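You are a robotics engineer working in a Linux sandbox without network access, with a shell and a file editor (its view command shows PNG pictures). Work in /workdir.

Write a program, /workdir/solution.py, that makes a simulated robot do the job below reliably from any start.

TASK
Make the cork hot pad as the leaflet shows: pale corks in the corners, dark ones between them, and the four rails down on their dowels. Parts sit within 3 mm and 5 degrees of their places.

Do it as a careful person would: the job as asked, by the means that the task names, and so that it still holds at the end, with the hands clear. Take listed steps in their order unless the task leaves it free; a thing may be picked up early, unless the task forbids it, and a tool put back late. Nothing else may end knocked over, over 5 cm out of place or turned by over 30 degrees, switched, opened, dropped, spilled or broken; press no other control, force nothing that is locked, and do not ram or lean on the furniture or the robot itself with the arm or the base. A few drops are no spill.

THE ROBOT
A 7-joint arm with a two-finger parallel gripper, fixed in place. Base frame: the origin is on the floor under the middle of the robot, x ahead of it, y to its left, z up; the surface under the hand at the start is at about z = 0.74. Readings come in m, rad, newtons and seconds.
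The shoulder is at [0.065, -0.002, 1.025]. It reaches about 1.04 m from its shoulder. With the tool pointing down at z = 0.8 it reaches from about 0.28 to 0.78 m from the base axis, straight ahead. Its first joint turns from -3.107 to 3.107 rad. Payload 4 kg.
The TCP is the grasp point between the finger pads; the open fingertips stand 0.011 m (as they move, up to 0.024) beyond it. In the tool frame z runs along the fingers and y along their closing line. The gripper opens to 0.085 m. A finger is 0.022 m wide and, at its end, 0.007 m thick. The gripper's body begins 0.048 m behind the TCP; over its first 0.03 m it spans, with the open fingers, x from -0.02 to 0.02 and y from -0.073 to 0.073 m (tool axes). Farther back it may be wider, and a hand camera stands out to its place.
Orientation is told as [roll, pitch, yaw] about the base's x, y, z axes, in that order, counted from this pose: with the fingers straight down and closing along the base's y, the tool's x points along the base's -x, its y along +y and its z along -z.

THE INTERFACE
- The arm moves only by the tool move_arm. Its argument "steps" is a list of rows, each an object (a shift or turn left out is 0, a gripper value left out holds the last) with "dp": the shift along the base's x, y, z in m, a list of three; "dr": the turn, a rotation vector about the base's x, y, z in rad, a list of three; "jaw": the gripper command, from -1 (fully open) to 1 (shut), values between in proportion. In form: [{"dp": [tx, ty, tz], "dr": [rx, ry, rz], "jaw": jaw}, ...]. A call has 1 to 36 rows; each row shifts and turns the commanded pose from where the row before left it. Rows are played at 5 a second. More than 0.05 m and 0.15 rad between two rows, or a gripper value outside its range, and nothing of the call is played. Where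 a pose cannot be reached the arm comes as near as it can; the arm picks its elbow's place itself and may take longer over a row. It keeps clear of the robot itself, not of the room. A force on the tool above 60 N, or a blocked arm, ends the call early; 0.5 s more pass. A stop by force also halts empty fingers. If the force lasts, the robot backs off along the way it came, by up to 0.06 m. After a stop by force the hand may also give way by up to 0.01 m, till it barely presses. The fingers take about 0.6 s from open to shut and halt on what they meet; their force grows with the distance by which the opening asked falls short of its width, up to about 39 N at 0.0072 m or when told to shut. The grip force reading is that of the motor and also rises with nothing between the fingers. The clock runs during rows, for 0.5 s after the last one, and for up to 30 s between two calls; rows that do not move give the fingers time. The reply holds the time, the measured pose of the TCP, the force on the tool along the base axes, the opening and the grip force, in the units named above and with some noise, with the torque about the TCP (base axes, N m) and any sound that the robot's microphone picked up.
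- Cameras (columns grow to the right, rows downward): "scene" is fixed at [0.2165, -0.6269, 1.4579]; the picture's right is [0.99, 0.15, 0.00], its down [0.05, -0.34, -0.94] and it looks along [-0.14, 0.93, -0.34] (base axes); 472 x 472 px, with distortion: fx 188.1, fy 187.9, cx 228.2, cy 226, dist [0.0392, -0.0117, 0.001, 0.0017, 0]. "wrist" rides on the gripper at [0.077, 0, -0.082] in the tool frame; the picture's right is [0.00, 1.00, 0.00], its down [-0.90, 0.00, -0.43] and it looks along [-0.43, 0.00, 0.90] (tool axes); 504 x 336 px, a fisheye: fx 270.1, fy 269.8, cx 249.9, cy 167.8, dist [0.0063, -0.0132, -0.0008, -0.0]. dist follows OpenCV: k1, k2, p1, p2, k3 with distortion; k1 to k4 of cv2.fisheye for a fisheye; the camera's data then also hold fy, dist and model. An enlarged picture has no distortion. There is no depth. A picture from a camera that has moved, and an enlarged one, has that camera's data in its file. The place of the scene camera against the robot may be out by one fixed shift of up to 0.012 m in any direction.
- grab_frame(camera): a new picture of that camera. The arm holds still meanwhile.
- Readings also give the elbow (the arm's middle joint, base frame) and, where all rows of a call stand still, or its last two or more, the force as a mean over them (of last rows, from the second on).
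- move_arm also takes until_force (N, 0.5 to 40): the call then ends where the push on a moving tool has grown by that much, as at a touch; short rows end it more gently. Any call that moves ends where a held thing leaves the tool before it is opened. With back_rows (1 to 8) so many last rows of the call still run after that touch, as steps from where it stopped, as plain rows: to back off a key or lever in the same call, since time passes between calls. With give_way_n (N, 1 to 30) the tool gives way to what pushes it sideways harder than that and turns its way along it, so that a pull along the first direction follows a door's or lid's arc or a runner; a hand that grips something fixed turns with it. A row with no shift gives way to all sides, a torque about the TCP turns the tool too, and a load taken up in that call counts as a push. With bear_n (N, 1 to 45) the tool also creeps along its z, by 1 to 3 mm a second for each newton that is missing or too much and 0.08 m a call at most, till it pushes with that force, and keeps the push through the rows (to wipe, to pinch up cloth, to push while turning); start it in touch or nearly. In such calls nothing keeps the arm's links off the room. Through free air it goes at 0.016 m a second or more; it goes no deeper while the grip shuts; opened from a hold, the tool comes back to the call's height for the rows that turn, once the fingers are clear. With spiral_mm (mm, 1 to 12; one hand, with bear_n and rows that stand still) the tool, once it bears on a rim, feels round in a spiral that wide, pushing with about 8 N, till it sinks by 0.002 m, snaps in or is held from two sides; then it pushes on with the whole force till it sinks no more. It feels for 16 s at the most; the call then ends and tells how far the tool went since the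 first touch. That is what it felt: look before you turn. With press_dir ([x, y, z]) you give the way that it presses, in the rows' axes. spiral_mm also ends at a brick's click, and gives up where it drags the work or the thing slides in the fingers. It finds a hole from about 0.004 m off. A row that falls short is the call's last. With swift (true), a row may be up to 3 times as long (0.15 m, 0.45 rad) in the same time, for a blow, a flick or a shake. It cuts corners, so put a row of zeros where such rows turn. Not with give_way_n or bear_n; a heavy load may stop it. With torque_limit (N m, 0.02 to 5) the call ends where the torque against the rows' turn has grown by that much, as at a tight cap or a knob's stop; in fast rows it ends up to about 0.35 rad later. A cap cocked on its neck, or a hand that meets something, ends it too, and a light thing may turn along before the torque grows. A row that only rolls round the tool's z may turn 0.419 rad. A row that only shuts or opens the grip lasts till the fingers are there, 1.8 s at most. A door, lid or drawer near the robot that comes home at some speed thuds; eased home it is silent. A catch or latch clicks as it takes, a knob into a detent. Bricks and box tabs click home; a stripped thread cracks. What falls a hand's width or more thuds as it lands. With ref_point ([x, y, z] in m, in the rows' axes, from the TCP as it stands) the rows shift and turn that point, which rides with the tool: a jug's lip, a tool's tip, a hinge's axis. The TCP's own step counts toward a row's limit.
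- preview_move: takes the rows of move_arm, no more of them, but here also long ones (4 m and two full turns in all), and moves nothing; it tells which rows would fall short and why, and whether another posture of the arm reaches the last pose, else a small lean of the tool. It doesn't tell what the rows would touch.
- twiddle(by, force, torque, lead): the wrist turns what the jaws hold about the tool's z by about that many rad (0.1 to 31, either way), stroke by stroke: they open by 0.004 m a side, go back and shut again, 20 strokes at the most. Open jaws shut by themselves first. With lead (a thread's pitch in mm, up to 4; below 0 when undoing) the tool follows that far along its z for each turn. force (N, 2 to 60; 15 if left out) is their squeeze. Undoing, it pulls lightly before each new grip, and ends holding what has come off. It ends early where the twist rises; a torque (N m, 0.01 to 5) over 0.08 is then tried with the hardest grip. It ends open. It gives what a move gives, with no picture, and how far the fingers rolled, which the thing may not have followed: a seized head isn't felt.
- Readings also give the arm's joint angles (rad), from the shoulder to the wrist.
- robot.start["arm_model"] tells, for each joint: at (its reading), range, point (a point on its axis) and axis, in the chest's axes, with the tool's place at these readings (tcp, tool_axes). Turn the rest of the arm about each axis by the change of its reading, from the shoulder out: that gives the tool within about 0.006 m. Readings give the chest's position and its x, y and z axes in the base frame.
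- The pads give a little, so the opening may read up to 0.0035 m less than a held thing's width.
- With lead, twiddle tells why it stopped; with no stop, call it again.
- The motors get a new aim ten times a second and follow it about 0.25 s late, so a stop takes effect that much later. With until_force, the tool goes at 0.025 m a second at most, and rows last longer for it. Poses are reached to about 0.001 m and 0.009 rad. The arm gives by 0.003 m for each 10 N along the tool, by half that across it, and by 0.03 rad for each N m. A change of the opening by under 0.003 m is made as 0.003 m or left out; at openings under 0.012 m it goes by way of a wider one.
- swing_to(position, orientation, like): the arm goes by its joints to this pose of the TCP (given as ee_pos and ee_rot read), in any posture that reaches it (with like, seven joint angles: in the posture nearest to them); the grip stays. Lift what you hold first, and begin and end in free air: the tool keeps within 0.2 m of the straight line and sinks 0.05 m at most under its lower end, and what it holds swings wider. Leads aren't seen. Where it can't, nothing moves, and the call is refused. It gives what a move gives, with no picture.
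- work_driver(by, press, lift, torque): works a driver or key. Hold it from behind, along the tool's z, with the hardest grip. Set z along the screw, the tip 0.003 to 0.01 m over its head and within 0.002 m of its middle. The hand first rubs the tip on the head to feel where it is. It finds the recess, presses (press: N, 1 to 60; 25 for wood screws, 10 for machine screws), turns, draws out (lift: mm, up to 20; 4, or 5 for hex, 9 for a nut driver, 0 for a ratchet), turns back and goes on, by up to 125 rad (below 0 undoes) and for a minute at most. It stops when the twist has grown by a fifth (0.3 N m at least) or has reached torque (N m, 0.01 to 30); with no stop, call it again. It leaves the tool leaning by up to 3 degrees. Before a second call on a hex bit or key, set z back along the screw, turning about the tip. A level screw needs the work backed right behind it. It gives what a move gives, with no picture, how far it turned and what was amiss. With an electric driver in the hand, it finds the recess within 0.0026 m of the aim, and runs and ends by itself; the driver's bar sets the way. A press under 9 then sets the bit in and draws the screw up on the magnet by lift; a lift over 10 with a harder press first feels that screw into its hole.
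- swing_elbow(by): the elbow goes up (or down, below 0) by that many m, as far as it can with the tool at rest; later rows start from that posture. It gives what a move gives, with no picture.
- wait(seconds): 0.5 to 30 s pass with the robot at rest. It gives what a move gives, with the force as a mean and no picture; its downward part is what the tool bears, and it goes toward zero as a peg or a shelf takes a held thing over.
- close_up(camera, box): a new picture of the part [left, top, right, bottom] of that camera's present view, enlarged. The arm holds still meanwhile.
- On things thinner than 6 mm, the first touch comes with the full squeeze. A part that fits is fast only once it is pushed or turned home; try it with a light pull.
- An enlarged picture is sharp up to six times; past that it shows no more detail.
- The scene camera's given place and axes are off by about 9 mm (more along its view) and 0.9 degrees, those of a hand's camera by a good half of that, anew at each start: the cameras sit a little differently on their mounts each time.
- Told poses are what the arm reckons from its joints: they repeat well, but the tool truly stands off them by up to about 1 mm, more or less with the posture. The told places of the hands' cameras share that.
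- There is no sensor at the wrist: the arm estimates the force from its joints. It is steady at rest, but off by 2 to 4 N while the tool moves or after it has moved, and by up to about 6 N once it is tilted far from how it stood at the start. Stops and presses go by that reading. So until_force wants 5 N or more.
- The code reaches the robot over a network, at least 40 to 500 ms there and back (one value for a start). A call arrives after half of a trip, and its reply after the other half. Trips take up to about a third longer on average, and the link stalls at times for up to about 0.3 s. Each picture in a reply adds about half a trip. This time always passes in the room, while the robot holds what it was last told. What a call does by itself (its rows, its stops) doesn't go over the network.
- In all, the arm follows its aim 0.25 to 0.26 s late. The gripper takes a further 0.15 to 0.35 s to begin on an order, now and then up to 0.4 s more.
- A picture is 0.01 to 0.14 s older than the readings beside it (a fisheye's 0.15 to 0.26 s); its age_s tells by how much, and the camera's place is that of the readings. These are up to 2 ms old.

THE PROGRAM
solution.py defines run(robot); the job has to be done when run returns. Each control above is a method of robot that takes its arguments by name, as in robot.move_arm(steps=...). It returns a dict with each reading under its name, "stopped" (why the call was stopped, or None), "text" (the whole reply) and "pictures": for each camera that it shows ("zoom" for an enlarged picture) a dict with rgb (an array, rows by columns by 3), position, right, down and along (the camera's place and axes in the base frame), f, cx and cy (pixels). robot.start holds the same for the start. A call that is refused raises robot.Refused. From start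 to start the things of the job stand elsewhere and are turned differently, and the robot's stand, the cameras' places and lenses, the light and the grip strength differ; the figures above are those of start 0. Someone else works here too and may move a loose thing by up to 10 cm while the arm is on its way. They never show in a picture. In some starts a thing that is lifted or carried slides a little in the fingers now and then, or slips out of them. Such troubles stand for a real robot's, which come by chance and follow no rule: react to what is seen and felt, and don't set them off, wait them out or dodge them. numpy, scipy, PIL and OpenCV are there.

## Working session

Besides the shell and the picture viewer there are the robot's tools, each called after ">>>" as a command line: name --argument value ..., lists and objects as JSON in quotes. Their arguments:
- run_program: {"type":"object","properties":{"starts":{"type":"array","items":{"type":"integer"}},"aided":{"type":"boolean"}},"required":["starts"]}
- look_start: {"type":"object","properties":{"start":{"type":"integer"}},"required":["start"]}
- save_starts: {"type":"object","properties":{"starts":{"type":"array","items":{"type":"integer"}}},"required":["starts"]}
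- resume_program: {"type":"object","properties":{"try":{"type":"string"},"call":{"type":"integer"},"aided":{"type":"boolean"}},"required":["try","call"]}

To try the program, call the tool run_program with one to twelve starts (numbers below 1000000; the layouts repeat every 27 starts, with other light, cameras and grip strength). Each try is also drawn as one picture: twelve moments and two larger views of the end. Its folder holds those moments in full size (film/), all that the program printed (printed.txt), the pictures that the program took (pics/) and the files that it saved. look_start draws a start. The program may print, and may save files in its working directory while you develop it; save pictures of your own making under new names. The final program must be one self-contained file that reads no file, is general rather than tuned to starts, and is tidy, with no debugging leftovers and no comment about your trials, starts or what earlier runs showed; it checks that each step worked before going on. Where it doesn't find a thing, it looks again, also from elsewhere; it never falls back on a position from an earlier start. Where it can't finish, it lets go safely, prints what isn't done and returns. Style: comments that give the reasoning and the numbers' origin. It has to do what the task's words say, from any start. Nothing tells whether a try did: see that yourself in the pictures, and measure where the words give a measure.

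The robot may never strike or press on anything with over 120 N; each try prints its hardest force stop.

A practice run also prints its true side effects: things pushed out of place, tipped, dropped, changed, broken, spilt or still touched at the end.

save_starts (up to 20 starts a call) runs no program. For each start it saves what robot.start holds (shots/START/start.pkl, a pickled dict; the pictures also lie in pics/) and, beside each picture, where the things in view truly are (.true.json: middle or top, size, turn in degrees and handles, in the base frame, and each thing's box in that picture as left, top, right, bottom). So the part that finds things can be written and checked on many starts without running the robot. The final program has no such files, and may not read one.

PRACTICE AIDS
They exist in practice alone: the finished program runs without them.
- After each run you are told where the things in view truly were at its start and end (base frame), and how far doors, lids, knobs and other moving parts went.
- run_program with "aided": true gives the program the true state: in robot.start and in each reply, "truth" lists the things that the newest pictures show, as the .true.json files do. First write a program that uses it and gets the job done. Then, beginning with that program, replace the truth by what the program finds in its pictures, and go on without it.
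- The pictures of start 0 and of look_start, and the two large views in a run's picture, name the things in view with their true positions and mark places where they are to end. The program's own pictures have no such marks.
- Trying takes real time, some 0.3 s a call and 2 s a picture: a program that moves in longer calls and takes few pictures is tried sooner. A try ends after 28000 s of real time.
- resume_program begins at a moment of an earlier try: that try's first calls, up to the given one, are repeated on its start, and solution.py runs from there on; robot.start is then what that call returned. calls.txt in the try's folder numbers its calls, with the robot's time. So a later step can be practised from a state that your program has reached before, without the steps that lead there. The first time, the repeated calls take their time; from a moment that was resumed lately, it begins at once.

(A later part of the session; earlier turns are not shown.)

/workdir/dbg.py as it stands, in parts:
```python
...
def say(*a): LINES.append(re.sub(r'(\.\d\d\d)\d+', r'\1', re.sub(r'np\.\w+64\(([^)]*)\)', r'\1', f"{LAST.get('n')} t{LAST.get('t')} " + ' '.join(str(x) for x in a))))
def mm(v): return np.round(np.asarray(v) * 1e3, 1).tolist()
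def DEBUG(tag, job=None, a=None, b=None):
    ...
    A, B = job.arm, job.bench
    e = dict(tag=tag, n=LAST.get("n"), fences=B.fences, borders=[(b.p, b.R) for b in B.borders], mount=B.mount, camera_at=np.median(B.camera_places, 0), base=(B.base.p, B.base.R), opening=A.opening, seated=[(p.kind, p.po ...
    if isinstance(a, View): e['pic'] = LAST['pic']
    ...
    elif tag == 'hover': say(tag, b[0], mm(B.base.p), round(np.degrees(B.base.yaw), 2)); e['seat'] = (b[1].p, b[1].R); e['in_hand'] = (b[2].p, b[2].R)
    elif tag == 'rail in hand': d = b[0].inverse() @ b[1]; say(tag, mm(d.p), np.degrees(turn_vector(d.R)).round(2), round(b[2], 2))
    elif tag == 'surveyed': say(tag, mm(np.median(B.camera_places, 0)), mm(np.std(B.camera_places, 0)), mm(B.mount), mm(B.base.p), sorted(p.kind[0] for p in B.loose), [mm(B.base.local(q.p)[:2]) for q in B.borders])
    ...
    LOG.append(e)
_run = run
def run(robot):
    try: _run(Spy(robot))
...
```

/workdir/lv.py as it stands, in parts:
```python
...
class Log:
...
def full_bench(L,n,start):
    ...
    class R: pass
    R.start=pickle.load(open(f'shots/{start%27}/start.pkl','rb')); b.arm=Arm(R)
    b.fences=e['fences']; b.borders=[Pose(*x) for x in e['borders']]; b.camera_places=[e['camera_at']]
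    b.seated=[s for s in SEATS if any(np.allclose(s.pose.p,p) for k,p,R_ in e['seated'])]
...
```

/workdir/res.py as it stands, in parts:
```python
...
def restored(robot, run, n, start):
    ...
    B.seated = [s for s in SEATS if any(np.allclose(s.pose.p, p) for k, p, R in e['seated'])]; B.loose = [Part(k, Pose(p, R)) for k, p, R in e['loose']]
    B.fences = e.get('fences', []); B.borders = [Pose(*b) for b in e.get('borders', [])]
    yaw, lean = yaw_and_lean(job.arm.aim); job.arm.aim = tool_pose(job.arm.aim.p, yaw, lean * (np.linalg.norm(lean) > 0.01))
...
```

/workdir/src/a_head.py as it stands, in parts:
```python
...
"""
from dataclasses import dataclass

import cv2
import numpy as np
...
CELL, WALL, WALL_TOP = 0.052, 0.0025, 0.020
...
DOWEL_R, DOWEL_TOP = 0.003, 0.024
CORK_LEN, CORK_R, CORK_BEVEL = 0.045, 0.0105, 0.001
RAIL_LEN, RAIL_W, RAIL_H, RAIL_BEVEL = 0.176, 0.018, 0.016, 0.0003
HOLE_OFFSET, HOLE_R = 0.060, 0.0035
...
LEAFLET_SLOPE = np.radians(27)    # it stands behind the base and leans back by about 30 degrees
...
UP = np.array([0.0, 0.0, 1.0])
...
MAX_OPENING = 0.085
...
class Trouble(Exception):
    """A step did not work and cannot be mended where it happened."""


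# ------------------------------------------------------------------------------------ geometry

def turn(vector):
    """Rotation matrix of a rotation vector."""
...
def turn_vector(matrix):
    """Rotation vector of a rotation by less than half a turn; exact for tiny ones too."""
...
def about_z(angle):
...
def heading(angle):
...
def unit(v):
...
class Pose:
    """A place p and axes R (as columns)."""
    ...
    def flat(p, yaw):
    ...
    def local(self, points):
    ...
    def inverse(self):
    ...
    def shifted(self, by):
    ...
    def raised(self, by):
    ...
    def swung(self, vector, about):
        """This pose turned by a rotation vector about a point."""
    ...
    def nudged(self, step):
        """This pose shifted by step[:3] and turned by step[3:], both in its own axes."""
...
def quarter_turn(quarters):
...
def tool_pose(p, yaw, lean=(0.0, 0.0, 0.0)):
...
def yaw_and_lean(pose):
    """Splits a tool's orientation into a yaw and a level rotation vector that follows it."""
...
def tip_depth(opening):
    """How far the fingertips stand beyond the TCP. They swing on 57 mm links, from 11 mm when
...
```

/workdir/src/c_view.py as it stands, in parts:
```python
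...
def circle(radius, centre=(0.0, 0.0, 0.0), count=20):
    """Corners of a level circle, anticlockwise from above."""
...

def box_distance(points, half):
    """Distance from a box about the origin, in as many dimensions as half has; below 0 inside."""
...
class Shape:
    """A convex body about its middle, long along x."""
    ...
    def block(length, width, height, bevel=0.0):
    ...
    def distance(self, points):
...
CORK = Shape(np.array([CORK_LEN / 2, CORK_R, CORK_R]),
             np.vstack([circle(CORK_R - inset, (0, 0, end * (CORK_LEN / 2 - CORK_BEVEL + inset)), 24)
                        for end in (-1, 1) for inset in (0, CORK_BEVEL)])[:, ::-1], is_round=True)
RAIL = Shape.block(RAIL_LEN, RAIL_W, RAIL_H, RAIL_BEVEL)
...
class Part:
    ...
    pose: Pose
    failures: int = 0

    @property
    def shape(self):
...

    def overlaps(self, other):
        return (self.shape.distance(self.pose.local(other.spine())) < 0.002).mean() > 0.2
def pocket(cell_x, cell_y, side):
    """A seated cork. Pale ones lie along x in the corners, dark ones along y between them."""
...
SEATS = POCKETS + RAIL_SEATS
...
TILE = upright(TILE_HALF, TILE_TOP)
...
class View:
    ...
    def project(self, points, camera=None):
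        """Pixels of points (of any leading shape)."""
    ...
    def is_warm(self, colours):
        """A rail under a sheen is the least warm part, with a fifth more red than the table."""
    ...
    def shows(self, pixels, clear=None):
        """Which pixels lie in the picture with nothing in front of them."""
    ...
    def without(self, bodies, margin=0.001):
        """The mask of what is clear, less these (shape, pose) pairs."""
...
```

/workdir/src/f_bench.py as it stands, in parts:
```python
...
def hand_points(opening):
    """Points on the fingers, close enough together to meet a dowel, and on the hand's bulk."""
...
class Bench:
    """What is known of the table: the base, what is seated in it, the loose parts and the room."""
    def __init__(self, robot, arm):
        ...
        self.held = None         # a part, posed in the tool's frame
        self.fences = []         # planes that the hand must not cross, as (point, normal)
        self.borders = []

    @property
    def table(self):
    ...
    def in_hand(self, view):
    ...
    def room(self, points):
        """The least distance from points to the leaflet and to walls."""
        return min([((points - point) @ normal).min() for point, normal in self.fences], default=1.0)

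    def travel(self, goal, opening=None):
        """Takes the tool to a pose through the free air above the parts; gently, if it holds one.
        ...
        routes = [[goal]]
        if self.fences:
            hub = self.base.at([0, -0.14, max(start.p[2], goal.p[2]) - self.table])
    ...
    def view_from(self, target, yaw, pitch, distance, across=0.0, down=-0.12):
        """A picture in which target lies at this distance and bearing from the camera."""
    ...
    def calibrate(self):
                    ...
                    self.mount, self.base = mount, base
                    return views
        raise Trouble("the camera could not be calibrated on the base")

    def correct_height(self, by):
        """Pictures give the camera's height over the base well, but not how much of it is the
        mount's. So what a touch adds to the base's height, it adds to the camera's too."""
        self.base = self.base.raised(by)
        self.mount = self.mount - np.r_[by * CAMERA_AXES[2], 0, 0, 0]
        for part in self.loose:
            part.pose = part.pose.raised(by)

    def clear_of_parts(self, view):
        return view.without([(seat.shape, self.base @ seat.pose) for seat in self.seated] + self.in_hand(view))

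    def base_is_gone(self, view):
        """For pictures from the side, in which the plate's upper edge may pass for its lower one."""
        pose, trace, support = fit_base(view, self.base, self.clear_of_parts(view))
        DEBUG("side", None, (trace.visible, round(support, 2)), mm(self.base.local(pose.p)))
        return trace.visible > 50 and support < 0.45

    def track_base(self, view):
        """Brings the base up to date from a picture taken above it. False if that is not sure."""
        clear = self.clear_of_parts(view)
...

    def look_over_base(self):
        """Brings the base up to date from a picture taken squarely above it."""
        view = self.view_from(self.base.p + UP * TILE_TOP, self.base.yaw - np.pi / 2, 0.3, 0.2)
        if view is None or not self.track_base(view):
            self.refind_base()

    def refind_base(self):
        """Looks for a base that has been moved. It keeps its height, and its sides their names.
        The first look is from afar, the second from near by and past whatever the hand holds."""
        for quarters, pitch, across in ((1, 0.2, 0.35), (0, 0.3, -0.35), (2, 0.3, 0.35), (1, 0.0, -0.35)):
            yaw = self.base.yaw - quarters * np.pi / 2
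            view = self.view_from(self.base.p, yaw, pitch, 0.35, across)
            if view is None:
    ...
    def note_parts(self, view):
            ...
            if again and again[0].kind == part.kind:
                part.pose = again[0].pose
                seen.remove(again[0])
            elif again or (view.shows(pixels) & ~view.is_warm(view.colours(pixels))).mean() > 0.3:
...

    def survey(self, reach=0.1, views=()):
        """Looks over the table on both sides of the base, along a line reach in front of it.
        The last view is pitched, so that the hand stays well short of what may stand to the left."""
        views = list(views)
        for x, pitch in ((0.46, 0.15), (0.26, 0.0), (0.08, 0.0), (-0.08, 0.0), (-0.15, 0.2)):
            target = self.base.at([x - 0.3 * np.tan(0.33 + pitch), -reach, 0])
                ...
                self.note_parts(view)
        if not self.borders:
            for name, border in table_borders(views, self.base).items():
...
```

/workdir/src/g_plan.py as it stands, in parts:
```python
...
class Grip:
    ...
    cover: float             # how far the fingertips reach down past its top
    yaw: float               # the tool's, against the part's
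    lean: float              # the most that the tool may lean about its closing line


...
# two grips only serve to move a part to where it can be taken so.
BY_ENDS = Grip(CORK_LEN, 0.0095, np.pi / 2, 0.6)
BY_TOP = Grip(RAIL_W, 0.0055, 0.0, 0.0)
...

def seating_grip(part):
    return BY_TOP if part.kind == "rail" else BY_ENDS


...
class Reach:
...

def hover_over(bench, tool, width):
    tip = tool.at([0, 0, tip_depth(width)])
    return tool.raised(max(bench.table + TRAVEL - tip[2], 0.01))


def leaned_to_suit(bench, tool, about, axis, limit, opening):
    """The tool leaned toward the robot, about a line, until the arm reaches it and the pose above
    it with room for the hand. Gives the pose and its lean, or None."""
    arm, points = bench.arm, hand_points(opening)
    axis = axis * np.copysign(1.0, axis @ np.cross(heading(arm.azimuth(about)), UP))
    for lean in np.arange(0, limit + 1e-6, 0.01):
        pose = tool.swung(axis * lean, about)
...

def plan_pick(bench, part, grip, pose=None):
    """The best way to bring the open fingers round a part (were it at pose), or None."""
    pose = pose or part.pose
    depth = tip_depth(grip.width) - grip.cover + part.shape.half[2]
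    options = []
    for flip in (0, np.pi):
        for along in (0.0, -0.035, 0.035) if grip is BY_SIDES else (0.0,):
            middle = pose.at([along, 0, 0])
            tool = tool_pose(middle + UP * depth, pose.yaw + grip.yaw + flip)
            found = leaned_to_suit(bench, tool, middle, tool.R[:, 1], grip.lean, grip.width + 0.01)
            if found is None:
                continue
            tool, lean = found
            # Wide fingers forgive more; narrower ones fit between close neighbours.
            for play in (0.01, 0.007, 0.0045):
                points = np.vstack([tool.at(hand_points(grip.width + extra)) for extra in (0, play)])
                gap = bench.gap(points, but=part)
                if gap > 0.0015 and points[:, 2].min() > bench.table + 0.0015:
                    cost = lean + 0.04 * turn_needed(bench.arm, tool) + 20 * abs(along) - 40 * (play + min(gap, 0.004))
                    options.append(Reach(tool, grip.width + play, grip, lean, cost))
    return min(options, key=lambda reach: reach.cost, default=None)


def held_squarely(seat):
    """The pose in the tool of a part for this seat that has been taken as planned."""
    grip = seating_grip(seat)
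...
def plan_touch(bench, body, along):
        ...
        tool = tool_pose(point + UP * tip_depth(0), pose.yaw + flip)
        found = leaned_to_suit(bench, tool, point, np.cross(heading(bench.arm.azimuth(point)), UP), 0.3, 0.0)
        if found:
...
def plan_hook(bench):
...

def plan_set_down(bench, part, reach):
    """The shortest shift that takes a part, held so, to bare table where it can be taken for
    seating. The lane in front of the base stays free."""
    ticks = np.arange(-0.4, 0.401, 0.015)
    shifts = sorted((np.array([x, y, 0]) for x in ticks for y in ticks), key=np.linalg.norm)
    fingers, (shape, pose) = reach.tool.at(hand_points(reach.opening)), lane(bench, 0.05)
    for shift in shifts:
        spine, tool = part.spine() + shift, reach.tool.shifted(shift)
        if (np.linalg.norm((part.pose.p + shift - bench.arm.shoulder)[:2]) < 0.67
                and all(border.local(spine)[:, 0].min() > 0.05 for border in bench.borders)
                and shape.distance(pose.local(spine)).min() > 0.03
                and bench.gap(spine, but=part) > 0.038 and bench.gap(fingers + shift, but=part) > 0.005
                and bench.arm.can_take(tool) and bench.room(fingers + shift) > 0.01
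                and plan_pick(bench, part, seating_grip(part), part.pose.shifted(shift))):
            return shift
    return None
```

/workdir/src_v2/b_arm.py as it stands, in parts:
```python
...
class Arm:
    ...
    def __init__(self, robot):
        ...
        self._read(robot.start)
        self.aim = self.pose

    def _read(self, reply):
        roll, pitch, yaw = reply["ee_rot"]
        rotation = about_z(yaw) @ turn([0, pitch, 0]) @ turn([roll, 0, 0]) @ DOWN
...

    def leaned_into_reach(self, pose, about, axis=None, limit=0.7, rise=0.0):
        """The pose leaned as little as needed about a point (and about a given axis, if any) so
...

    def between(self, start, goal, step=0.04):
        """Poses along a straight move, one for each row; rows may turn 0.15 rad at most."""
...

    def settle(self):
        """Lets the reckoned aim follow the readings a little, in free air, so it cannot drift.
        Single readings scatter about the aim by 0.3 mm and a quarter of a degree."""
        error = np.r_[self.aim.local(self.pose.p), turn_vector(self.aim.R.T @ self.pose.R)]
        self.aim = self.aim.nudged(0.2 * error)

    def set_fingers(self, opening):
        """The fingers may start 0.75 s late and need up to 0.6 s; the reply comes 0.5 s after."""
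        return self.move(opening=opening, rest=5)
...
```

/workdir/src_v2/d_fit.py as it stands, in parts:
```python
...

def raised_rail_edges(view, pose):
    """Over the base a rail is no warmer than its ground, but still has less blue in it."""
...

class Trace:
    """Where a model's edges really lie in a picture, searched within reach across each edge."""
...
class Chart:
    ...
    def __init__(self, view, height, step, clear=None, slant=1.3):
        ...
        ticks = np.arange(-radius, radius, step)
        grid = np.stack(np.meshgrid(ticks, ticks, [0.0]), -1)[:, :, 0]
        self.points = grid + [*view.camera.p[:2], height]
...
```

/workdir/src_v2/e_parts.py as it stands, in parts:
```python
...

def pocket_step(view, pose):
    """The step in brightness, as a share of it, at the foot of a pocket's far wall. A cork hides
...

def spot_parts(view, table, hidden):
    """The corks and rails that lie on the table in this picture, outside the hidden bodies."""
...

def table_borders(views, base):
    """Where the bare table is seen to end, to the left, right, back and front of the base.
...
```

View /workdir/v/m.png

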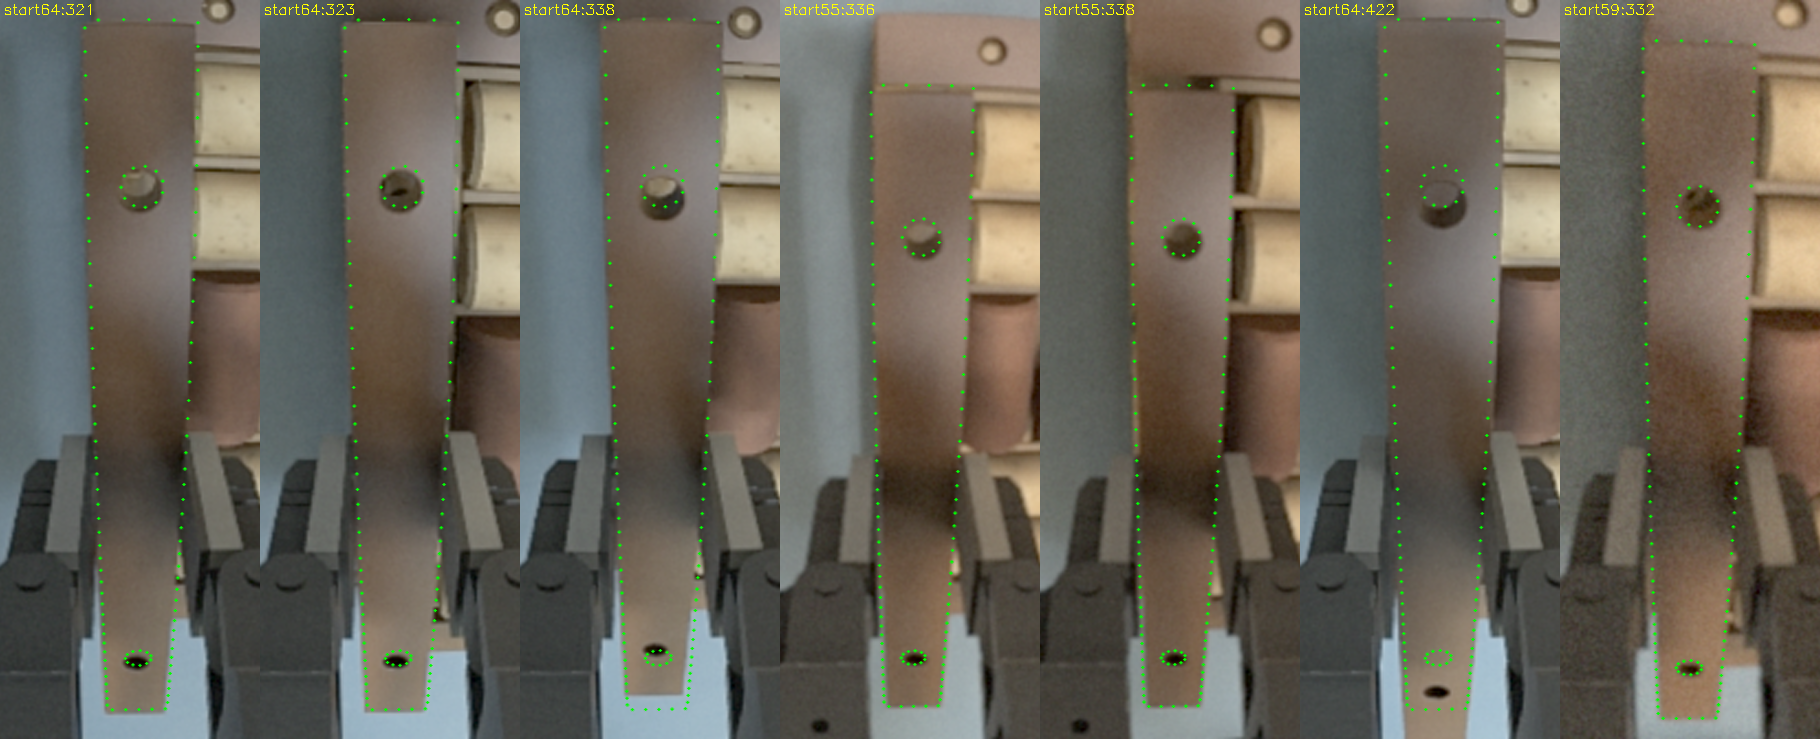

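```bash
cd /workdir && cp -r src src_v3 && python3 - <<'P'
def sub(f,a,b):
    s=open(f).read(); assert s.count(a)==1,(f,a,s.count(a)); open(f,'w').write(s.replace(a,b))
def cut(f,a,b,new=''):
    s=open(f).read(); i=s.index(a); j=len(s) if b is None else s.index(b,i); open(f,'w').write(s[:i]+new+s[j:])
sub('src/a_head.py','''    """A step did not work and cannot be mended where it happened."""
''','''    """A step did not work and cannot be mended where it happened."""


class Dropped(Exception):
    """The held part has slipped out of the fingers."""
''')
f='src/b_arm.py'
sub(f,'''        self.aim = self.pose

    def _read''','''        self.aim = self.pose
        self.settled = 0         # readings that the aim has followed since it was last in doubt

    def _read''')
sub(f,'''                self.aim = self.pose
                self.stopped =''','''                self.aim, self.settled = self.pose, 0
                self.stopped =''')
cut(f,'    def settle(self):','    def set_fingers','''    def settle(self):
        """Lets the reckoned aim follow the readings, in free air, so it cannot drift. Single ones
        scatter about it by 0.3 mm and a quarter of a degree; a stop leaves it up to 2 mm off."""
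        self.settled += 1
        error = np.r_[self.aim.local(self.pose.p), turn_vector(self.aim.R.T @ self.pose.R)]
        self.aim = self.aim.nudged(max(0.2, 1 / self.settled) * error)

''')
f='src/c_view.py'
sub(f,'''    failures: int = 0
''','''    failures: int = 0
    astray: bool = False     # it lies on the base or against it
''')
sub(f,'''    def overlaps(self, other):''','''    def misfit(self, pose):
        """How far its ends are from where they would be at pose, whichever way round."""
        ends = np.array([[1, 0, 0], [-1, 0, 0]]) * self.shape.half[0]
        return min(np.linalg.norm(self.pose.at(ends) - pose.at(way * ends), axis=1).max() for way in (1, -1))

    def overlaps(self, other):''')
cut('src/d_fit.py','def raised_rail_edges','class Trace')
f='src/e_parts.py'
cut(f,'def pocket_step','def spot_parts','''def far_hole(view, pose):
    """How far along a held rail its far hole seems to lie from where it belongs. The camera sees
    only that hole's unlit wall, so it is a black spot in any light."""
    end = -np.sign(pose.local(view.camera.p)[0]) * HOLE_OFFSET
    shifts = np.arange(-0.02, 0.02, 0.0002)
    light = view.colours(view.project(pose.at(shifts[:, None] * [1, 0, 0] + [end, 0, RAIL_H / 2]))) @ LIGHT
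    weights = np.maximum((light.min() + np.median(light)) / 2 - light, 0) + 1e-9
    return np.average(shifts, weights=weights)


''')
cut(f,'def table_borders',None,'''# ---------------------------------------------------------------------------- finding the room

def bare_table(views, frame, xs, ys):
    """On a grid in a frame, with a row for each y: what any view shows, and shows as bare table."""
    grid = frame.at(level_grid(xs, ys))
    known = bare = np.zeros(grid.shape[:2], bool)
    for view in views:
        pixels = view.project(grid)
        colours, shown = view.colours(pixels), view.shows(pixels)
        known, bare = known | shown, bare | (shown & ~view.is_warm(colours) & (colours[..., 2] > 50))
    return known, cv2.morphologyEx(bare.astype(np.uint8), cv2.MORPH_OPEN, np.ones((5, 5))) > 0


def table_border(views, frame, across):
    """Where the table is seen to end along a frame's x axis, as a pose whose x axis points back
    onto it; None if that is out of sight."""
    out = np.arange(0.1, 0.75, 0.003)
    known, bare = bare_table(views, frame, out, across)
    last = out[len(out) - 1 - bare[:, ::-1].argmax(1)]
    ends = bare.any(1) & ((known & (out > last[:, None])).sum(1) > 35)
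    if ends.mean() < 0.5:
        return None
    slope, offset = siegelslopes(last[ends], across[ends])
    return frame @ Pose.flat([offset, 0, 0], np.pi - np.arctan(slope))


def find_leaflet(views, base):
    """The leaflet behind the base, as a block that leans back from its lower edge; or None. That
    edge is where the table begins to be covered for longer than by a cork."""
    frame, out, across = base @ quarter_turn(1), np.arange(0.1, 0.4, 0.003), np.arange(-0.12, 0.12, 0.003)
    covered = ~bare_table(views, frame, out, across)[1]
    begins = np.lib.stride_tricks.sliding_window_view(covered, 22, axis=1).all(2)
    if begins.any(1).mean() < 0.5:
        return None
    slope, offset = siegelslopes(out[begins.argmax(1)][begins.any(1)], across[begins.any(1)])
    edge = frame @ Pose.flat([offset, 0, 0], -np.arctan(slope))
    across = np.arange(-0.5, 0.5, 0.003)
    beside = across[bare_table(views, edge, np.arange(0.009, 0.027, 0.003), across)[1].all(1)]
    right, left = beside[beside < 0].max(initial=-0.5), beside[beside > 0].min(initial=0.5)
    leaning = edge.nudged([0, (left + right) / 2, 0, 0, LEAFLET_SLOPE, 0])
    return Shape.block(0.3, left - right + 0.01, 0.5), leaning.nudged([0.15, 0, 0.15, 0, 0, 0])


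# -------------------------------------------------------------------- finding what has changed

class Change:
    """What is new on and round the base between two pictures from the same place, each given with
    the base's pose. The map lies in the plane of the wall tops. It is 1 where something new is,
    somewhat below 0 where nothing is, and 0 where the pictures cannot tell."""

    HALF, STEP = 0.24, 0.001

    def __init__(self, before, after, known):
        ticks = np.arange(-self.HALF, self.HALF, self.STEP)
        self.grid = level_grid(ticks, ticks) + UP * WALL_TOP
        (old_view, old_base), (view, base) = before, after
        old_pixels, pixels = old_view.project(old_base.at(self.grid)), view.project(base.at(self.grid))
        shown = old_view.shows(old_pixels) & view.shows(pixels, view.without(known, 0.002))
        colours = view.colours(pixels)
        old, new = np.log(old_view.colours(old_pixels) + 15), np.log(colours + 15)
        new -= np.median((new - old)[shown], 0)
        window = np.ones((3, 3), np.uint8)
        step = new - np.clip(new, cv2.erode(old, window), cv2.dilate(old, window))
        share = np.clip(np.abs(step).max(2) / 0.08, 0, 1) * view.is_warm(colours)
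        self.map = cv2.GaussianBlur((shown * (1.4 * share - 0.4)).astype(np.float32), (0, 0), 1.5)
        self.eye = base.local(view.camera.p)

    def along_sight(self, points, height):
        return self.eye + (points - self.eye) * (height - self.eye[2]) / (points[..., 2:] - self.eye[2])

    def at(self, points):
        spots = (self.along_sight(points, WALL_TOP)[..., :2] + self.HALF) / self.STEP
        return cv2.remap(self.map, spots.astype(np.float32), None, cv2.INTER_LINEAR)


def explain_change(changes, shape):
    """The pose, in the base's frame, at which a part covers most of what is new in all views, and
    the share that is new of what it covers. It may lie anyhow, so the search starts from many
    poses over the new spots and breeds the best of them, with ever smaller changes."""
    random = np.random.default_rng(0)
    spots = changes[0].grid[changes[0].map > 0.6]
    if len(spots) < 100:
        return None, 0.0
    ring = np.vstack([circle(0.9 * shape.half[1], count=8)[:, ::-1], np.zeros((2, 3))])
    body = np.vstack([ring + [x, 0, 0] for x in np.linspace(-0.95, 0.95, 12) * shape.half[0]])

    def scores(middles, axes):
        side = unit(np.cross(UP, axes))
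        points = middles[:, None] + body @ np.stack([axes, side, np.cross(axes, side)], 1)
        return np.mean([change.at(points).mean(1) for change in changes], 0)

    count = 2000
    middles = changes[0].along_sight(random.choice(spots, count), random.uniform(0.008, 0.045, (count, 1)))
    axes = unit(random.normal(size=(count, 3)) * [1, 1, 0.005 / shape.half[0]])
    for spread in np.geomspace(0.006, 0.0005, 12):
        best = np.argsort(-scores(middles, axes))[:count // 25].repeat(25)
        middles = middles[best] + random.normal(size=(count, 3)) * spread
        axes = unit(axes[best] + random.normal(size=(count, 3)) * spread / shape.half[0])
    found = scores(middles, axes)
    middle, (x, y, z) = middles[found.argmax()], axes[found.argmax()]
    return Pose(middle, about_z(np.arctan2(y, x)) @ turn([0, -np.arcsin(z), 0])), found.max()
''')
sub('src/c_view.py','''def box_distance(points, half):''','''def level_grid(xs, ys):
    """Points on the plane z = 0, with a row for each y."""
    return np.stack(np.meshgrid(xs, ys, [0.0]), -1)[:, :, 0]


def box_distance(points, half):''')
s=open('src/d_fit.py').read().replace('np.stack(np.meshgrid(ticks, ticks, [0.0]), -1)[:, :, 0]','level_grid(ticks, ticks)'); open('src/d_fit.py','w').write(s)
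f='src/f_bench.py'
sub(f,'''        self.fences = []         # planes that the hand must not cross, as (point, normal)
        self.borders = []
''','''        self.obstacles = []      # the leaflet and the walls, as (shape, pose) pairs
        self.borders = []        # of the table
        self.tidy_views = None   # the last pair of pictures in which nothing lay astray on the base
''')
sub(f,'''        return min([((points - point) @ normal).min() for point, normal in self.fences], default=1.0)''','''        return min([shape.distance(pose.local(points)).min() for shape, pose in self.obstacles], default=1.0)''')
sub(f,'        if self.fences:','        if self.obstacles:')
sub(f,'''        return view.without([(seat.shape, self.base @ seat.pose) for seat in self.seated] + self.in_hand(view))''','''        return view.without([(seat.shape, self.base @ seat.pose) for seat in self.seated] + self.in_hand(view)
                            + [part.body for part in self.loose if part.astray])''')
cut(f,'    def look_over_base(self):','    def refind_base','''    def look_over_base(self):
        """Two pictures of the whole base from above, 0.19 m apart, each with the base's pose. A
        part that has fallen on the tile may keep the base from being tracked, but not from being seen."""
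        for _ in range(3):
            views = [self.view_from(self.base.p + UP * WALL_TOP, self.base.yaw - np.pi / 2, 0.2, 0.28, across, -0.2)
                     for across in (0.35, -0.35)]
            if all(view and (self.track_base(view) or not self.base_is_gone(view)) for view in views):
                return [(view, self.base) for view in views]
            self.refind_base()
        raise Trouble("the base could not be looked over")

''')
cut(f,'        if not self.borders:',None,'''        return views

    def find_room(self, views):
        """Notes the table's borders. One to a side may be a wall; the one in front is open."""
        for quarters, across in ((0, (-0.18, 0.1)), (2, (-0.1, 0.18)), (3, (-0.25, 0.25))):
            border = table_border(views, self.base @ quarter_turn(quarters), np.arange(*across, 0.003))
            if border is not None:
                self.borders.append(border)
                if quarters != 3:
                    self.obstacles.append((Shape.block(1, 3, 3), border.nudged([-0.5, 0, 0, 0, 0, 0])))
        leaflet = find_leaflet(views, self.base)
        if leaflet is not None:
            self.obstacles.append(leaflet)

    def newcomer(self, views, kind):
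        """The part that has come to lie on or near the base since it was last seen tidy, or None."""
        known = [part.body for part in self.loose]
        changes = [Change(before, after, known) for before, after in zip(self.tidy_views, views)]
        pose, share = explain_change(changes, RAIL if kind == "rail" else CORK)
        DEBUG("change", self, (kind, pose, share), (self.tidy_views, views))
        return Part(kind, self.base @ pose, astray=True) if share > 0.25 else None
''')
sub(f,'''    def survey(self, reach=0.1, views=()):''','''    def survey(self, reach=0.1):''')
sub(f,'''        views = list(views)
''','''        views = []
''')
sub(f,'''                part.pose = again[0].pose
''','''                part.pose, part.astray = again[0].pose, False
''')
f='src/g_plan.py'
sub(f,'''    yaw: float               # the tool's, against the part's
    lean: float              # the most that the tool may lean about its closing line
''','''    slack: float             # by how much less will still do
    yaw: float               # the tool's, against the part's
    lean: float              # the most that the tool may lean about its closing line
    roll: float              # and about another line, which turns the part about its length
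''')
cut(f,'BY_ENDS = Grip','\n\ndef seating_grip','''BY_ENDS = Grip(CORK_LEN, 0.0095, 0.003, np.pi / 2, 0.6, 0.0)
BY_TOP = Grip(RAIL_W, 0.0055, 0.0, 0.0, 0.0, 0.0)
BY_FLANKS = Grip(2 * CORK_R, 0.015, 0.003, 0.0, 0.5, 0.5)
BY_SIDES = Grip(RAIL_W, 0.009, 0.004, 0.0, 0.5, 0.35)
''')
cut(f,'def hover_over','def leaned_to_suit','''def hover_over(bench, tool, width):
    """The tool raised to where it travels: higher than usual while something lies on the base."""
    height = TRAVEL + 0.025 * any(part and part.astray for part in bench.loose + [bench.held])
    return tool.raised(max(bench.table + height - tool.at([0, 0, tip_depth(width)])[2], 0.01))


''')
cut(f,'def plan_pick','def held_squarely','''def plan_pick(bench, part, grip, pose=None):
    """The best way to bring the open fingers round a part (were it at pose), or None."""
    pose = pose or part.pose
    depth = tip_depth(grip.width) - grip.cover + part.shape.half[2]
    options = []
    for flip, along in product((0, np.pi), (0.0, -0.035, 0.035) if grip is BY_SIDES else (0.0,)):
        middle = pose.at([along, 0, 0])
        upright = tool_pose(middle + UP * depth, pose.yaw + grip.yaw + flip)
        found = (leaned_to_suit(bench, upright, middle, upright.R[:, 1], grip.lean, grip.width + 0.01)
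                 or leaned_to_suit(bench, upright, middle, None, grip.roll, grip.width + 0.01))
        if found is None:
            continue
        # Wide fingers forgive more; narrower or higher ones fit between close neighbours.
        for play, rise in product((0.016, 0.01, 0.007, 0.0045), {0.0, grip.slack / 2, grip.slack}):
            tool, lean = found[0].raised(rise), found[1]
            points = np.vstack([tool.at(hand_points(grip.width + extra)) for extra in (0, play)])
            gap = bench.gap(points, but=part)
            if gap > 0.0015 and points[:, 2].min() > bench.table + 0.0015 and bench.room(points) > 0.006:
                cost = (lean + 0.04 * turn_needed(bench.arm, tool) + 20 * abs(along) + 150 * rise
                        - 25 * play - 60 * min(gap, 0.004))
                options.append(Reach(tool, grip.width + play, grip, lean, cost))
    return min(options, key=lambda reach: reach.cost, default=None)


''')
sub(f,'''    """The tool leaned toward the robot, about a line, until the arm reaches it and the pose above
    it with room for the hand. Gives the pose and its lean, or None."""
    arm, points = bench.arm, hand_points(opening)
    axis = axis * np.copysign(1.0, axis @ np.cross(heading(arm.azimuth(about)), UP))
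''','''    """The tool leaned toward the robot, about an axis if one is given, until the arm reaches it
    and the pose above it with room for the hand. Gives the pose and its lean, or None."""
    arm, points = bench.arm, hand_points(opening)
    best_axis = np.cross(heading(arm.azimuth(about)), UP)
    axis = best_axis if axis is None else axis * np.copysign(1.0, axis @ best_axis)
''')
sub(f,'np.cross(heading(bench.arm.azimuth(point)), UP), 0.3, 0.0)','None, 0.3, 0.0)')
cut(f,'def plan_set_down',None,'''def plan_set_down(bench, part, reach):
    """The shortest shift that takes a part, held so, to bare table where it can be taken for
    seating. The lane in front of the base stays free."""
    ticks = np.arange(-0.4, 0.401, 0.015)
    drop = bench.table + part.shape.half[2] - part.pose.p[2]
    shifts = sorted((np.array([x, y, drop]) for x in ticks for y in ticks), key=np.linalg.norm)
    fingers, (shape, pose) = reach.tool.at(hand_points(reach.opening)), lane(bench, 0.05)
    for shift in shifts:
        spine, tool = part.spine() + shift, reach.tool.shifted(shift)
        if (np.linalg.norm((part.pose.p + shift - bench.arm.shoulder)[:2]) < 0.67
                and all(border.local(spine)[:, 0].min() > 0.05 for border in bench.borders)
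                and shape.distance(pose.local(spine)).min() > 0.03 and bench.room(spine) > 0.04
                and bench.gap(spine, but=part) > 0.038 and bench.gap(fingers + shift, but=part) > 0.005
                and bench.arm.can_take(tool) and bench.room(fingers + shift) > 0.01
                and plan_pick(bench, part, seating_grip(part), Pose.flat(part.pose.p + shift, part.pose.yaw))):
            return shift
    return None
''')
sub('src/a_head.py','from dataclasses import dataclass\n','from dataclasses import dataclass\nfrom itertools import product\n')
cut('src/b_arm.py','    def leaned_into_reach','    def between','''    def leaned_into_reach(self, pose, about):
        """The pose leaned toward the robot about a point, as little as needed; None if 0.7 rad won't do."""
        axis = np.cross(heading(self.azimuth(about)), UP)
        return next(filter(self.in_reach, (pose.swung(axis * angle, about) for angle in np.arange(0, 0.7, 0.01))), None)

''')
P
cat > src/h_job.py <<'E'
# --------------------------------------------------------------------------------------- the job

TOUCH = 8.0                  # newtons that end a move down; the force reading is off by up to 4
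STIFFNESS = 2300.0           # newtons for each metre that the aim lies under a fingertip that presses


class Job:
    def __init__(self, robot):
        self.arm = Arm(robot)
        self.bench = Bench(robot, self.arm)
        self.taken = None        # the part last taken, as it lay, and how it was reached
        self.hole_mark = 0.0     # where a held rail's far hole was seen as it was gripped

    # ---- taking and letting go

    def holds(self, grip):
        """The pads give by up to 3.5 mm; empty fingers close by the whole squeeze."""
        return -0.0055 < self.arm.opening - grip.width < 0.003

    def check_hold(self):
        if self.bench.held and not self.holds(self.taken[1].grip):
            DEBUG("lost", self, self.bench.look(), None)
            self.bench.held = None
            raise Dropped

    def rise(self, opening=None, rest=0):
        self.arm.move(hover_over(self.bench, self.arm.aim, self.arm.opening), opening=opening, step=0.015, rest=rest)
        self.check_hold()

    def let_go(self, opening):
        self.check_hold()
        self.arm.set_fingers(opening)
        self.bench.held = None
        self.rise()

    def approach(self, part, grip):
        """Goes over a part and looks at it again from there. Gives the way to reach it, or None."""
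        bench = self.bench
        reach = plan_pick(bench, part, grip)
        for _ in range(3):
            if reach is None or not bench.travel(hover_over(bench, reach.tool, grip.width), reach.opening):
                break
            view = bench.look()
            if bench.base_is_gone(view):
                bench.refind_base()
            bench.note_parts(view)
            reach = plan_pick(bench, part, grip) if part in bench.loose else None
            if (reach and np.linalg.norm(hover_over(bench, reach.tool, grip.width).p - self.arm.aim.p) < 0.012
                    and turn_needed(self.arm, reach.tool) < 0.2):
                return reach
        return None

    def take(self, part, grip):
        """Lifts a part. True if it is in the hand."""
        arm, bench = self.arm, self.bench
        reach = self.approach(part, grip)
        if reach is None:
            return False
        arm.move(hover_over(bench, reach.tool, grip.width).raised(-0.015), opening=reach.opening, rest=2)
        arm.move(reach.tool, step=0.005, until_force=TOUCH)
        if arm.pose.p[2] < reach.tool.p[2] + 0.0015 + grip.slack:
            arm.set_fingers(grip.width - SQUEEZE)
            DEBUG("gripped", self, part, reach)
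            if self.holds(grip):
                self.note_grip(part, reach)
                self.rise()
                return True
            arm.set_fingers(reach.opening)
        DEBUG("take failed", self, part, reach)
        self.rise()
        return False

    def note_grip(self, part, reach):
        """Works out how a part sits in the hand. The pads centre it between them."""
        bench = self.bench
        # A cork is the same however it is rolled, so it counts as upright in the hand.
        roll = yaw_and_lean(reach.tool)[1] * (reach.grip is BY_ENDS)
        pose = reach.tool.inverse() @ part.pose.swung(roll, part.pose.p)
        if reach.grip is BY_TOP:
            view = bench.look()
            pose = Pose(view.tool.local(part.pose.p) * [1, 0, 1], pose.R)
            self.hole_mark = far_hole(view, view.tool @ pose)
            DEBUG("mark", None, mm(self.hole_mark), mm(pose.p - reach.tool.local(part.pose.p)))
        bench.held, self.taken = Part(part.kind, pose, astray=part.astray), (part, reach)
        bench.loose.remove(part)

    def set_down(self):
        """Lays the held part on the nearest bare table that suits; failing that, where it was."""
        bench, (part, reach) = self.bench, self.taken
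        shift = plan_set_down(bench, part, reach)
        shift = np.zeros(3) if shift is None else shift
        down = reach.tool.shifted(shift)
        bench.travel(hover_over(bench, down, reach.grip.width))
        self.check_hold()
        self.arm.move(down.raised(0.0003), step=0.005, until_force=TOUCH)
        self.let_go(reach.opening)
        bench.loose.append(Part(part.kind, Pose.flat(part.pose.p + shift, part.pose.yaw), part.failures + 1))
        DEBUG("shifted", self, part, reach)

    def shift(self, part):
        """Moves a part to where it lies free, by another grip each time. True if it was taken up."""
        grips = [grip for grip in ((BY_SIDES,) if part.kind == "rail" else (BY_FLANKS, BY_ENDS))
                 if plan_pick(self.bench, part, grip)]
        taken = bool(grips) and self.take(part, grips[part.failures % len(grips)])
        if taken:
            self.set_down()
        return taken

    def fetch(self, seat):
        """Gets a part for this seat into the hand: the handiest one, or one that is first freed."""
        bench, grip = self.bench, seating_grip(seat)
        lines = [0.1, 0.22, -0.02]
        for _ in range(16):
            parts = [part for part in bench.loose if part.kind == seat.kind and part.failures < 8]
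            if not parts:
                if not lines:
                    break
                bench.survey(lines.pop(0))
                continue
            plans = [(part, plan_pick(bench, part, grip)) for part in parts]
            plans = [(reach.cost + np.linalg.norm(part.pose.p - bench.base.at(seat.pose.p)) + part.failures, part)
                     for part, reach in plans if reach]
            if plans:
                part = min(plans, key=lambda plan: plan[0])[1]
                if self.take(part, grip):
                    return
            else:
                part = min(parts, key=lambda part: part.failures)
                gaps = {other: other.shape.distance(other.pose.local(part.spine())).min() for other in bench.loose}
                any(self.shift(other) for other in sorted(gaps, key=gaps.get) if gaps[other] < 0.045)
            part.failures += 1
        raise Trouble(f"no {name_of(seat)} could be found and taken")

    # ---- touching

    def touch(self, body, force=TOUCH, along=0.0, rub=0.0):
        """Presses on a body in the base with shut fingers, if asked rubbing it round by so much.
        Gives how far above its due height its top was felt."""
        arm, bench = self.arm, self.bench
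        top = plan_touch(bench, body, along)
        if top is None:
            raise Trouble("the base is out of reach")
        bench.travel(hover_over(bench, top, 0.0), 0.0)
        arm.move(top.raised(0.016), rest=0)
        arm.move(top.raised(-force / STIFFNESS - 0.003), step=0.003, until_force=force)
        if rub:
            self.wiggle(arm.aim.raised(-0.002), rub)
        height = arm.pose.p[2] - top.p[2]
        DEBUG("touched", self, mm(height), force)
        self.rise()
        return height

    def wiggle(self, about, radius, *onward):
        ring = [about.shifted(radius * heading(angle)) for angle in np.arange(11) * np.pi / 5]
        self.arm.move(about, *ring, about, *onward, rest=2)

    def press_home(self, seat):
        """Feels whether a part is down in this seat. A loose rail slides down by itself; one that
        stands high is pushed and rubbed over each dowel in turn."""
        height = self.touch(seat.body)
        for force in (15, 25) if seat.kind == "rail" else ():
            if 0.0015 < height < 0.0175:
                for end in (-1, 1):
                    self.touch(seat.body, force, end * HOLE_OFFSET, rub=0.0015)
                height = self.touch(seat.body)
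        return -0.0025 < height < (0.0015 if seat.kind == "rail" else 0.002)

    # ---- the base

    def feel_height(self):
        """Pictures leave the table's height in doubt by a millimetre; a touch on the tile does not."""
        for _ in range(3):
            self.bench.look_over_base()
            height = self.touch(TILE)
            if abs(height) < 0.003:
                return self.bench.correct_height(height)
        raise Trouble("the base's tile was not felt where it was seen")

    def bring_into_reach(self, seat):
        """Draws the base toward the robot, by no more than this seat needs."""
        arm, bench = self.arm, self.bench
        for _ in range(4):
            toward = -bench.base.R[:, 1]
            needed = next((pull for pull in np.arange(0, 0.2, 0.002)
                           if plan_seating(bench, seat, held_squarely(seat), bench.base.shifted(toward * pull))), None)
            if needed == 0:
                return
            hook = needed and plan_hook(bench)
            if not hook:
                break
            pull, (tool, lean) = needed + 0.003, hook
            shape, pose = lane(bench, pull)
            for part in [part for part in bench.loose if shape.distance(pose.local(part.spine())).min() < 0.025]:
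                self.shift(part)
            bench.travel(hover_over(bench, tool, HOOK_OPENING), HOOK_OPENING)
            if not bench.track_base(bench.look()):
                bench.refind_base()
                continue
            tool = tool.shifted(plan_hook(bench)[0].p - tool.p)
            # The leaning fingers meet the plate's upper edge, 8 mm above their tips.
            end = tool.shifted(toward * (pull + HOOK_GAP - 0.008 * np.tan(lean)))
            if arm.move(tool, step=0.005, until_force=TOUCH):
                arm.move(end, step=0.005, until_force=20)
                bench.base = bench.base.shifted(toward * max(pull - (end.p - arm.pose.p) @ toward, 0))
                arm.move(arm.aim.shifted(-toward * 0.005), rest=0)
            self.rise()
            DEBUG("drawn", self, bench.look(), (pull, lean))
            bench.tidy_views = bench.look_over_base()
        raise Trouble("the base could not be brought into reach")

    # ---- seating

    def bring_over(self, seat):
        """Carries the held part over its seat and looks at the base from there. Gives the way to
        let it go; None if the base keeps moving or has left the reach."""
        bench = self.bench
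        for _ in range(4):
            reach = plan_seating(bench, seat, bench.held.pose)
            if reach is None:
                break
            bench.travel(hover_over(bench, reach.tool, reach.grip.width))
            self.check_hold()
            view, known = bench.look(), bench.base
            sure = bench.track_base(view)
            DEBUG("hover", self, view, (sure, seat.pose, bench.held.pose))
            if not sure:
                bench.refind_base()
            elif np.linalg.norm(bench.base.p - known.p) < 0.008:
                return plan_seating(bench, seat, bench.held.pose)
        return None

    def seat_cork(self, seat):
        """A cork that has gone down between the walls can only roll to the middle of its pocket."""
        arm, bench = self.arm, self.bench
        reach = self.bring_over(seat)
        if reach is None:
            return
        arm.move(reach.tool.raised(0.02), rest=0)
        self.check_hold()
        arm.move(reach.tool, step=0.005, until_force=TOUCH)
        DEBUG("down", self, seat.pose, reach)
        self.check_hold()
        if (arm.pose @ bench.held.pose).p[2] - CORK_R - bench.table < WALL_TOP - 0.001:
            self.let_go(reach.opening)
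        else:
            self.rise()

    def seat_rail(self, seat):
        """Lines the held rail up with its dowels from just above, and hooks it on. One that has
        slid or tipped in the fingers stays there, to be laid down and taken afresh."""
        arm, bench = self.arm, self.bench
        for _ in range(3):
            reach = self.bring_over(seat)
            if reach is None:
                return
            arm.move(reach.tool.raised(0.012), step=0.01, rest=2)
            arm.settle()
            self.check_hold()
            view = bench.look()
            slid = abs(far_hole(view, view.tool @ bench.held.pose) - self.hole_mark)
            DEBUG("slid", self, view, mm(slid))
            bench.track_base(view)
            reach = plan_seating(bench, seat, bench.held.pose)
            if reach and slid < 0.001 and self.catch_dowels(seat, reach):
                return self.let_go(reach.opening)
            self.rise()
            if slid >= 0.001:
                return

    def catch_dowels(self, seat, reach):
        """Lowers the held rail until its holes have caught both dowels, whose chamfers forgive
        1.1 mm. A rail that stands on them holds the tool over 2 mm too high; it is then moved
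        round under a light push until it drops. Neighbouring rails leave it half a millimetre
        and stand higher than the dowels, so it passes their tops a little to the side."""
        arm, bench = self.arm, self.bench
        underside = (reach.tool @ bench.held.pose).p[2] - RAIL_H / 2 - bench.table
        meeting = reach.tool.raised(DOWEL_TOP - underside)
        caught = meeting.raised(-min(0.003, DOWEL_TOP - underside))
        aside = np.zeros(3)
        for other in bench.seated:
            if other.kind == "rail" and abs(other.pose.R[:, 0] @ seat.pose.R[:, 0]) < 0.5:
                # Its end abuts the one neighbour, and the other one's end abuts its inner side.
                at_end = seat.pose.local(other.pose.p)[0] < 0
                aside += bench.base.R @ seat.pose.R @ ([0.0013, 0, 0] if at_end else [0, -0.0013, 0])
        arm.move(meeting.shifted(aside).raised(0.004), step=0.005, rest=1)
        arm.move(meeting.shifted(aside).raised(0.0002), step=0.002, rest=1)
        arm.move(meeting.shifted(0.15 * aside), caught, step=0.001, rest=2)
        for radius in (0.0012, 0.0016, 0.0022, None):
            DEBUG("down", self, seat.pose, Reach(caught, 0, None, radius or 0, 0))
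            self.check_hold()
            high = arm.pose.p[2] - caught.p[2]
            if high < 0.0011:
                return arm.move(reach.tool, step=0.002, rest=1)
            if radius:
                self.wiggle(caught.raised(max(high - 0.002, 0)), radius, caught)
        return False

    # ---- the whole

    def advance(self, seat):
        """Takes a stray part off the base if there is one; else tries to fill this seat."""
        stray = next((part for part in self.bench.loose if part.astray), None)
        if stray is not None:
            self.shift(stray)
            return
        self.bring_into_reach(seat)
        self.fetch(seat)
        (self.seat_rail if seat.kind == "rail" else self.seat_cork)(seat)
        if self.bench.held:
            self.set_down()

    def review(self, tries):
        """Finds out where the part that last left the hand has come to rest, whether it was let
        go or slipped: in a seat of its kind, astray on the base, or on the table."""
        bench, kind = self.bench, self.taken[0].kind
        bench.loose = [part for part in bench.loose if not part.astray]
        views = bench.look_over_base()
        part = bench.newcomer(views, kind)
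        if part is not None:
            free = [seat for seat in SEATS if seat not in bench.seated and seat.shape is part.shape]
            seat = min(free, key=lambda seat: part.misfit(bench.base @ seat.pose))
            misfit = part.misfit(bench.base @ seat.pose)
            DEBUG("misfit", None, mm(misfit), seat.kind)
            if seat.kind == kind != "rail" and misfit < 0.004:
                bench.seated.append(seat)
            elif seat.kind == kind and misfit < (0.02 if kind == "rail" else 0.01):
                if not self.press_home(seat):
                    part.failures = tries
                    bench.loose.append(part)
                    return
                bench.seated.append(seat)
                views = bench.look_over_base()
            else:
                part.failures = tries
                if misfit < 0.005:
                    part.pose = bench.base @ seat.pose
                bench.loose.append(part)
                for view, _ in views:
                    bench.note_parts(view)
        if not any(part.astray for part in bench.loose):
            bench.tidy_views = views

    def fill(self, seat):
        for tries in range(12):
            try:
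                self.advance(seat)
            except Dropped:
                self.rise()
            self.review(tries)
            if seat in self.bench.seated:
                return
        raise Trouble(f"a {name_of(seat)} would not go into its place")

    def do(self):
        bench = self.bench
        bench.find_room(bench.calibrate() + bench.survey())
        self.feel_height()
        DEBUG("surveyed", self, None, None)
        for _ in range(3):
            bench.tidy_views = bench.look_over_base()
            for seat in SEATS:
                if seat not in bench.seated:
                    self.fill(seat)
            # Later steps may have disturbed earlier ones, so every part gets a last light press.
            bench.seated = [seat for seat in SEATS if self.press_home(seat)]
            if len(bench.seated) == len(SEATS):
                return
        raise Trouble("parts did not stay in their places")

    def withdraw(self):
        """Lays down what is in the hand, and takes the open hand up and toward the robot."""
        try:
            if self.bench.held:
                self.rise()
                self.set_down()
        except Dropped:
            pass
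        self.rise(MAX_OPENING, rest=3)
        self.arm.move(self.arm.aim.shifted(0.04 * (UP - heading(self.arm.azimuth(self.arm.aim.p)))))


def name_of(part):
    return "rail" if part.kind == "rail" else f"{part.kind} cork"


def run(robot):
    job = Job(robot)
    try:
        job.do()
        print("The hot pad is assembled.")
    except (Trouble, robot.Refused) as trouble:
        missing = [name_of(seat) for seat in SEATS if seat not in job.bench.seated]
        print(f"Not finished: {trouble}. Still missing:",
              ", ".join(f"{missing.count(name)} x {name}" for name in sorted(set(missing))))
    job.withdraw()
E
python3 - <<'P'
def sub(f,a,b):
    s=open(f).read(); assert s.count(a)>=1,(f,a); open(f,'w').write(s.replace(a,b))
sub('dbg.py',"fences=B.fences,","obstacles=[(s.half, q.p, q.R) for s, q in B.obstacles],")
sub('dbg.py',"    elif tag == 'rail in hand':","""    elif tag == 'slid': say(tag, b)
    elif tag == 'change':
        e['pairs'] = [[(v.n, q.p, q.R) for v, q in vs] for vs in b]; e['kind'] = a[0]; e['found'] = a[1] and (a[1].p, a[1].R)
        say(tag, a[0], round(float(a[2]), 2), *([mm(a[1].p), round(np.degrees(a[1].yaw)), round(np.degrees(np.arcsin(a[1].R[2, 0])))] if a[1] else []))
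    elif tag == 'rail in hand':""")
sub('dbg.py',"_run = run\n","""_look = Bench.look
def look(self):
    v = _look(self); v.n = LAST['n']; return v
Bench.look = look
_run = run
""")
sub('res.py',"B.fences = e.get('fences', []);","B.obstacles = [(Shape.block(*2 * h), Pose(p, R)) for h, p, R in e.get('obstacles', [])];")
sub('lv.py',"b.fences=e['fences'];","b.obstacles=[(Shape.block(*2*h),Pose(p,R)) for h,p,R in e.get('obstacles',[])];")
P
./build.sh dbg.py && cat > t21.py <<'E'
from lv import *
for d in sorted(glob.glob('runs/01[56]_*')):
    L=Log(d[5:]); e=[e for e in L.L if e['tag']=='surveyed'][0]; st=int(d.split('start')[1]); B=full_bench(L,e['n'],st); B.borders=[]
    vs=[L.view(n) for n in [n for n in L.pics if n<e['n']][-14:]]; B.find_room(vs); s,p=B.obstacles[-1]
    edge=p.nudged([-.15,0,-.15,0,0,0]); t=time.time()
    bad=[(q.kind,mm(B.base.local(q.pose.p)[:2]),[bool(plan_pick(B,q,g)) for g in ((BY_SIDES,) if q.kind=='rail' else (BY_FLANKS,))]) for q in B.loose if not plan_pick(B,q,seating_grip(q))]
    print(d[5:],len(B.borders),len(B.obstacles),mm(2*s.half[1]),mm(B.base.local(edge.p)),round(np.degrees(edge.yaw-B.base.yaw)),bad,round(time.time()-t,1))
E
python3 t21.py
```

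```text
015_start15 2 2 442.0 [103.9, 173.4, 0.0] 93 [('rail', [385.3, 39.2], [True])] 0.4
015_start6 2 2 442.0 [68.0, 161.7, 0.0] 92 [('rail', [-348.4, -2.5], [True])] 0.4
016_start54 2 2 439.0 [30.1, 156.0, 0.0] 100 [('rail', [-361.3, -86.2], [True]), ('pale', [-256.8, 84.6], [True])] 0.4
016_start55 2 2 442.0 [14.0, 186.9, 0.0] 93 [('rail', [351.1, 50.9], [True]), ('rail', [-334.4, -46.7], [True])] 0.5
016_start59 2 2 451.0 [-69.9, 173.1, 0.0] 78 [('rail', [387.9, -8.4], [True])] 0.4
016_start61 2 2 439.0 [30.4, 144.1, 0.0] 87 [] 0.4
016_start62 2 2 448.0 [-45.0, 191.8, 0.0] 78 [('rail', [362.1, 44.9], [True])] 0.4
016_start63 2 2 448.0 [-76.0, 166.0, 0.0] 90 [] 0.4
016_start64 2 2 442.0 [4.9, 189.6, 0.0] 81 [('rail', [-392.0, 24.9], [True])] 0.4
016_start65 2 2 451.0 [-117.2, 202.0, 0.0] 79 [] 0.4
```

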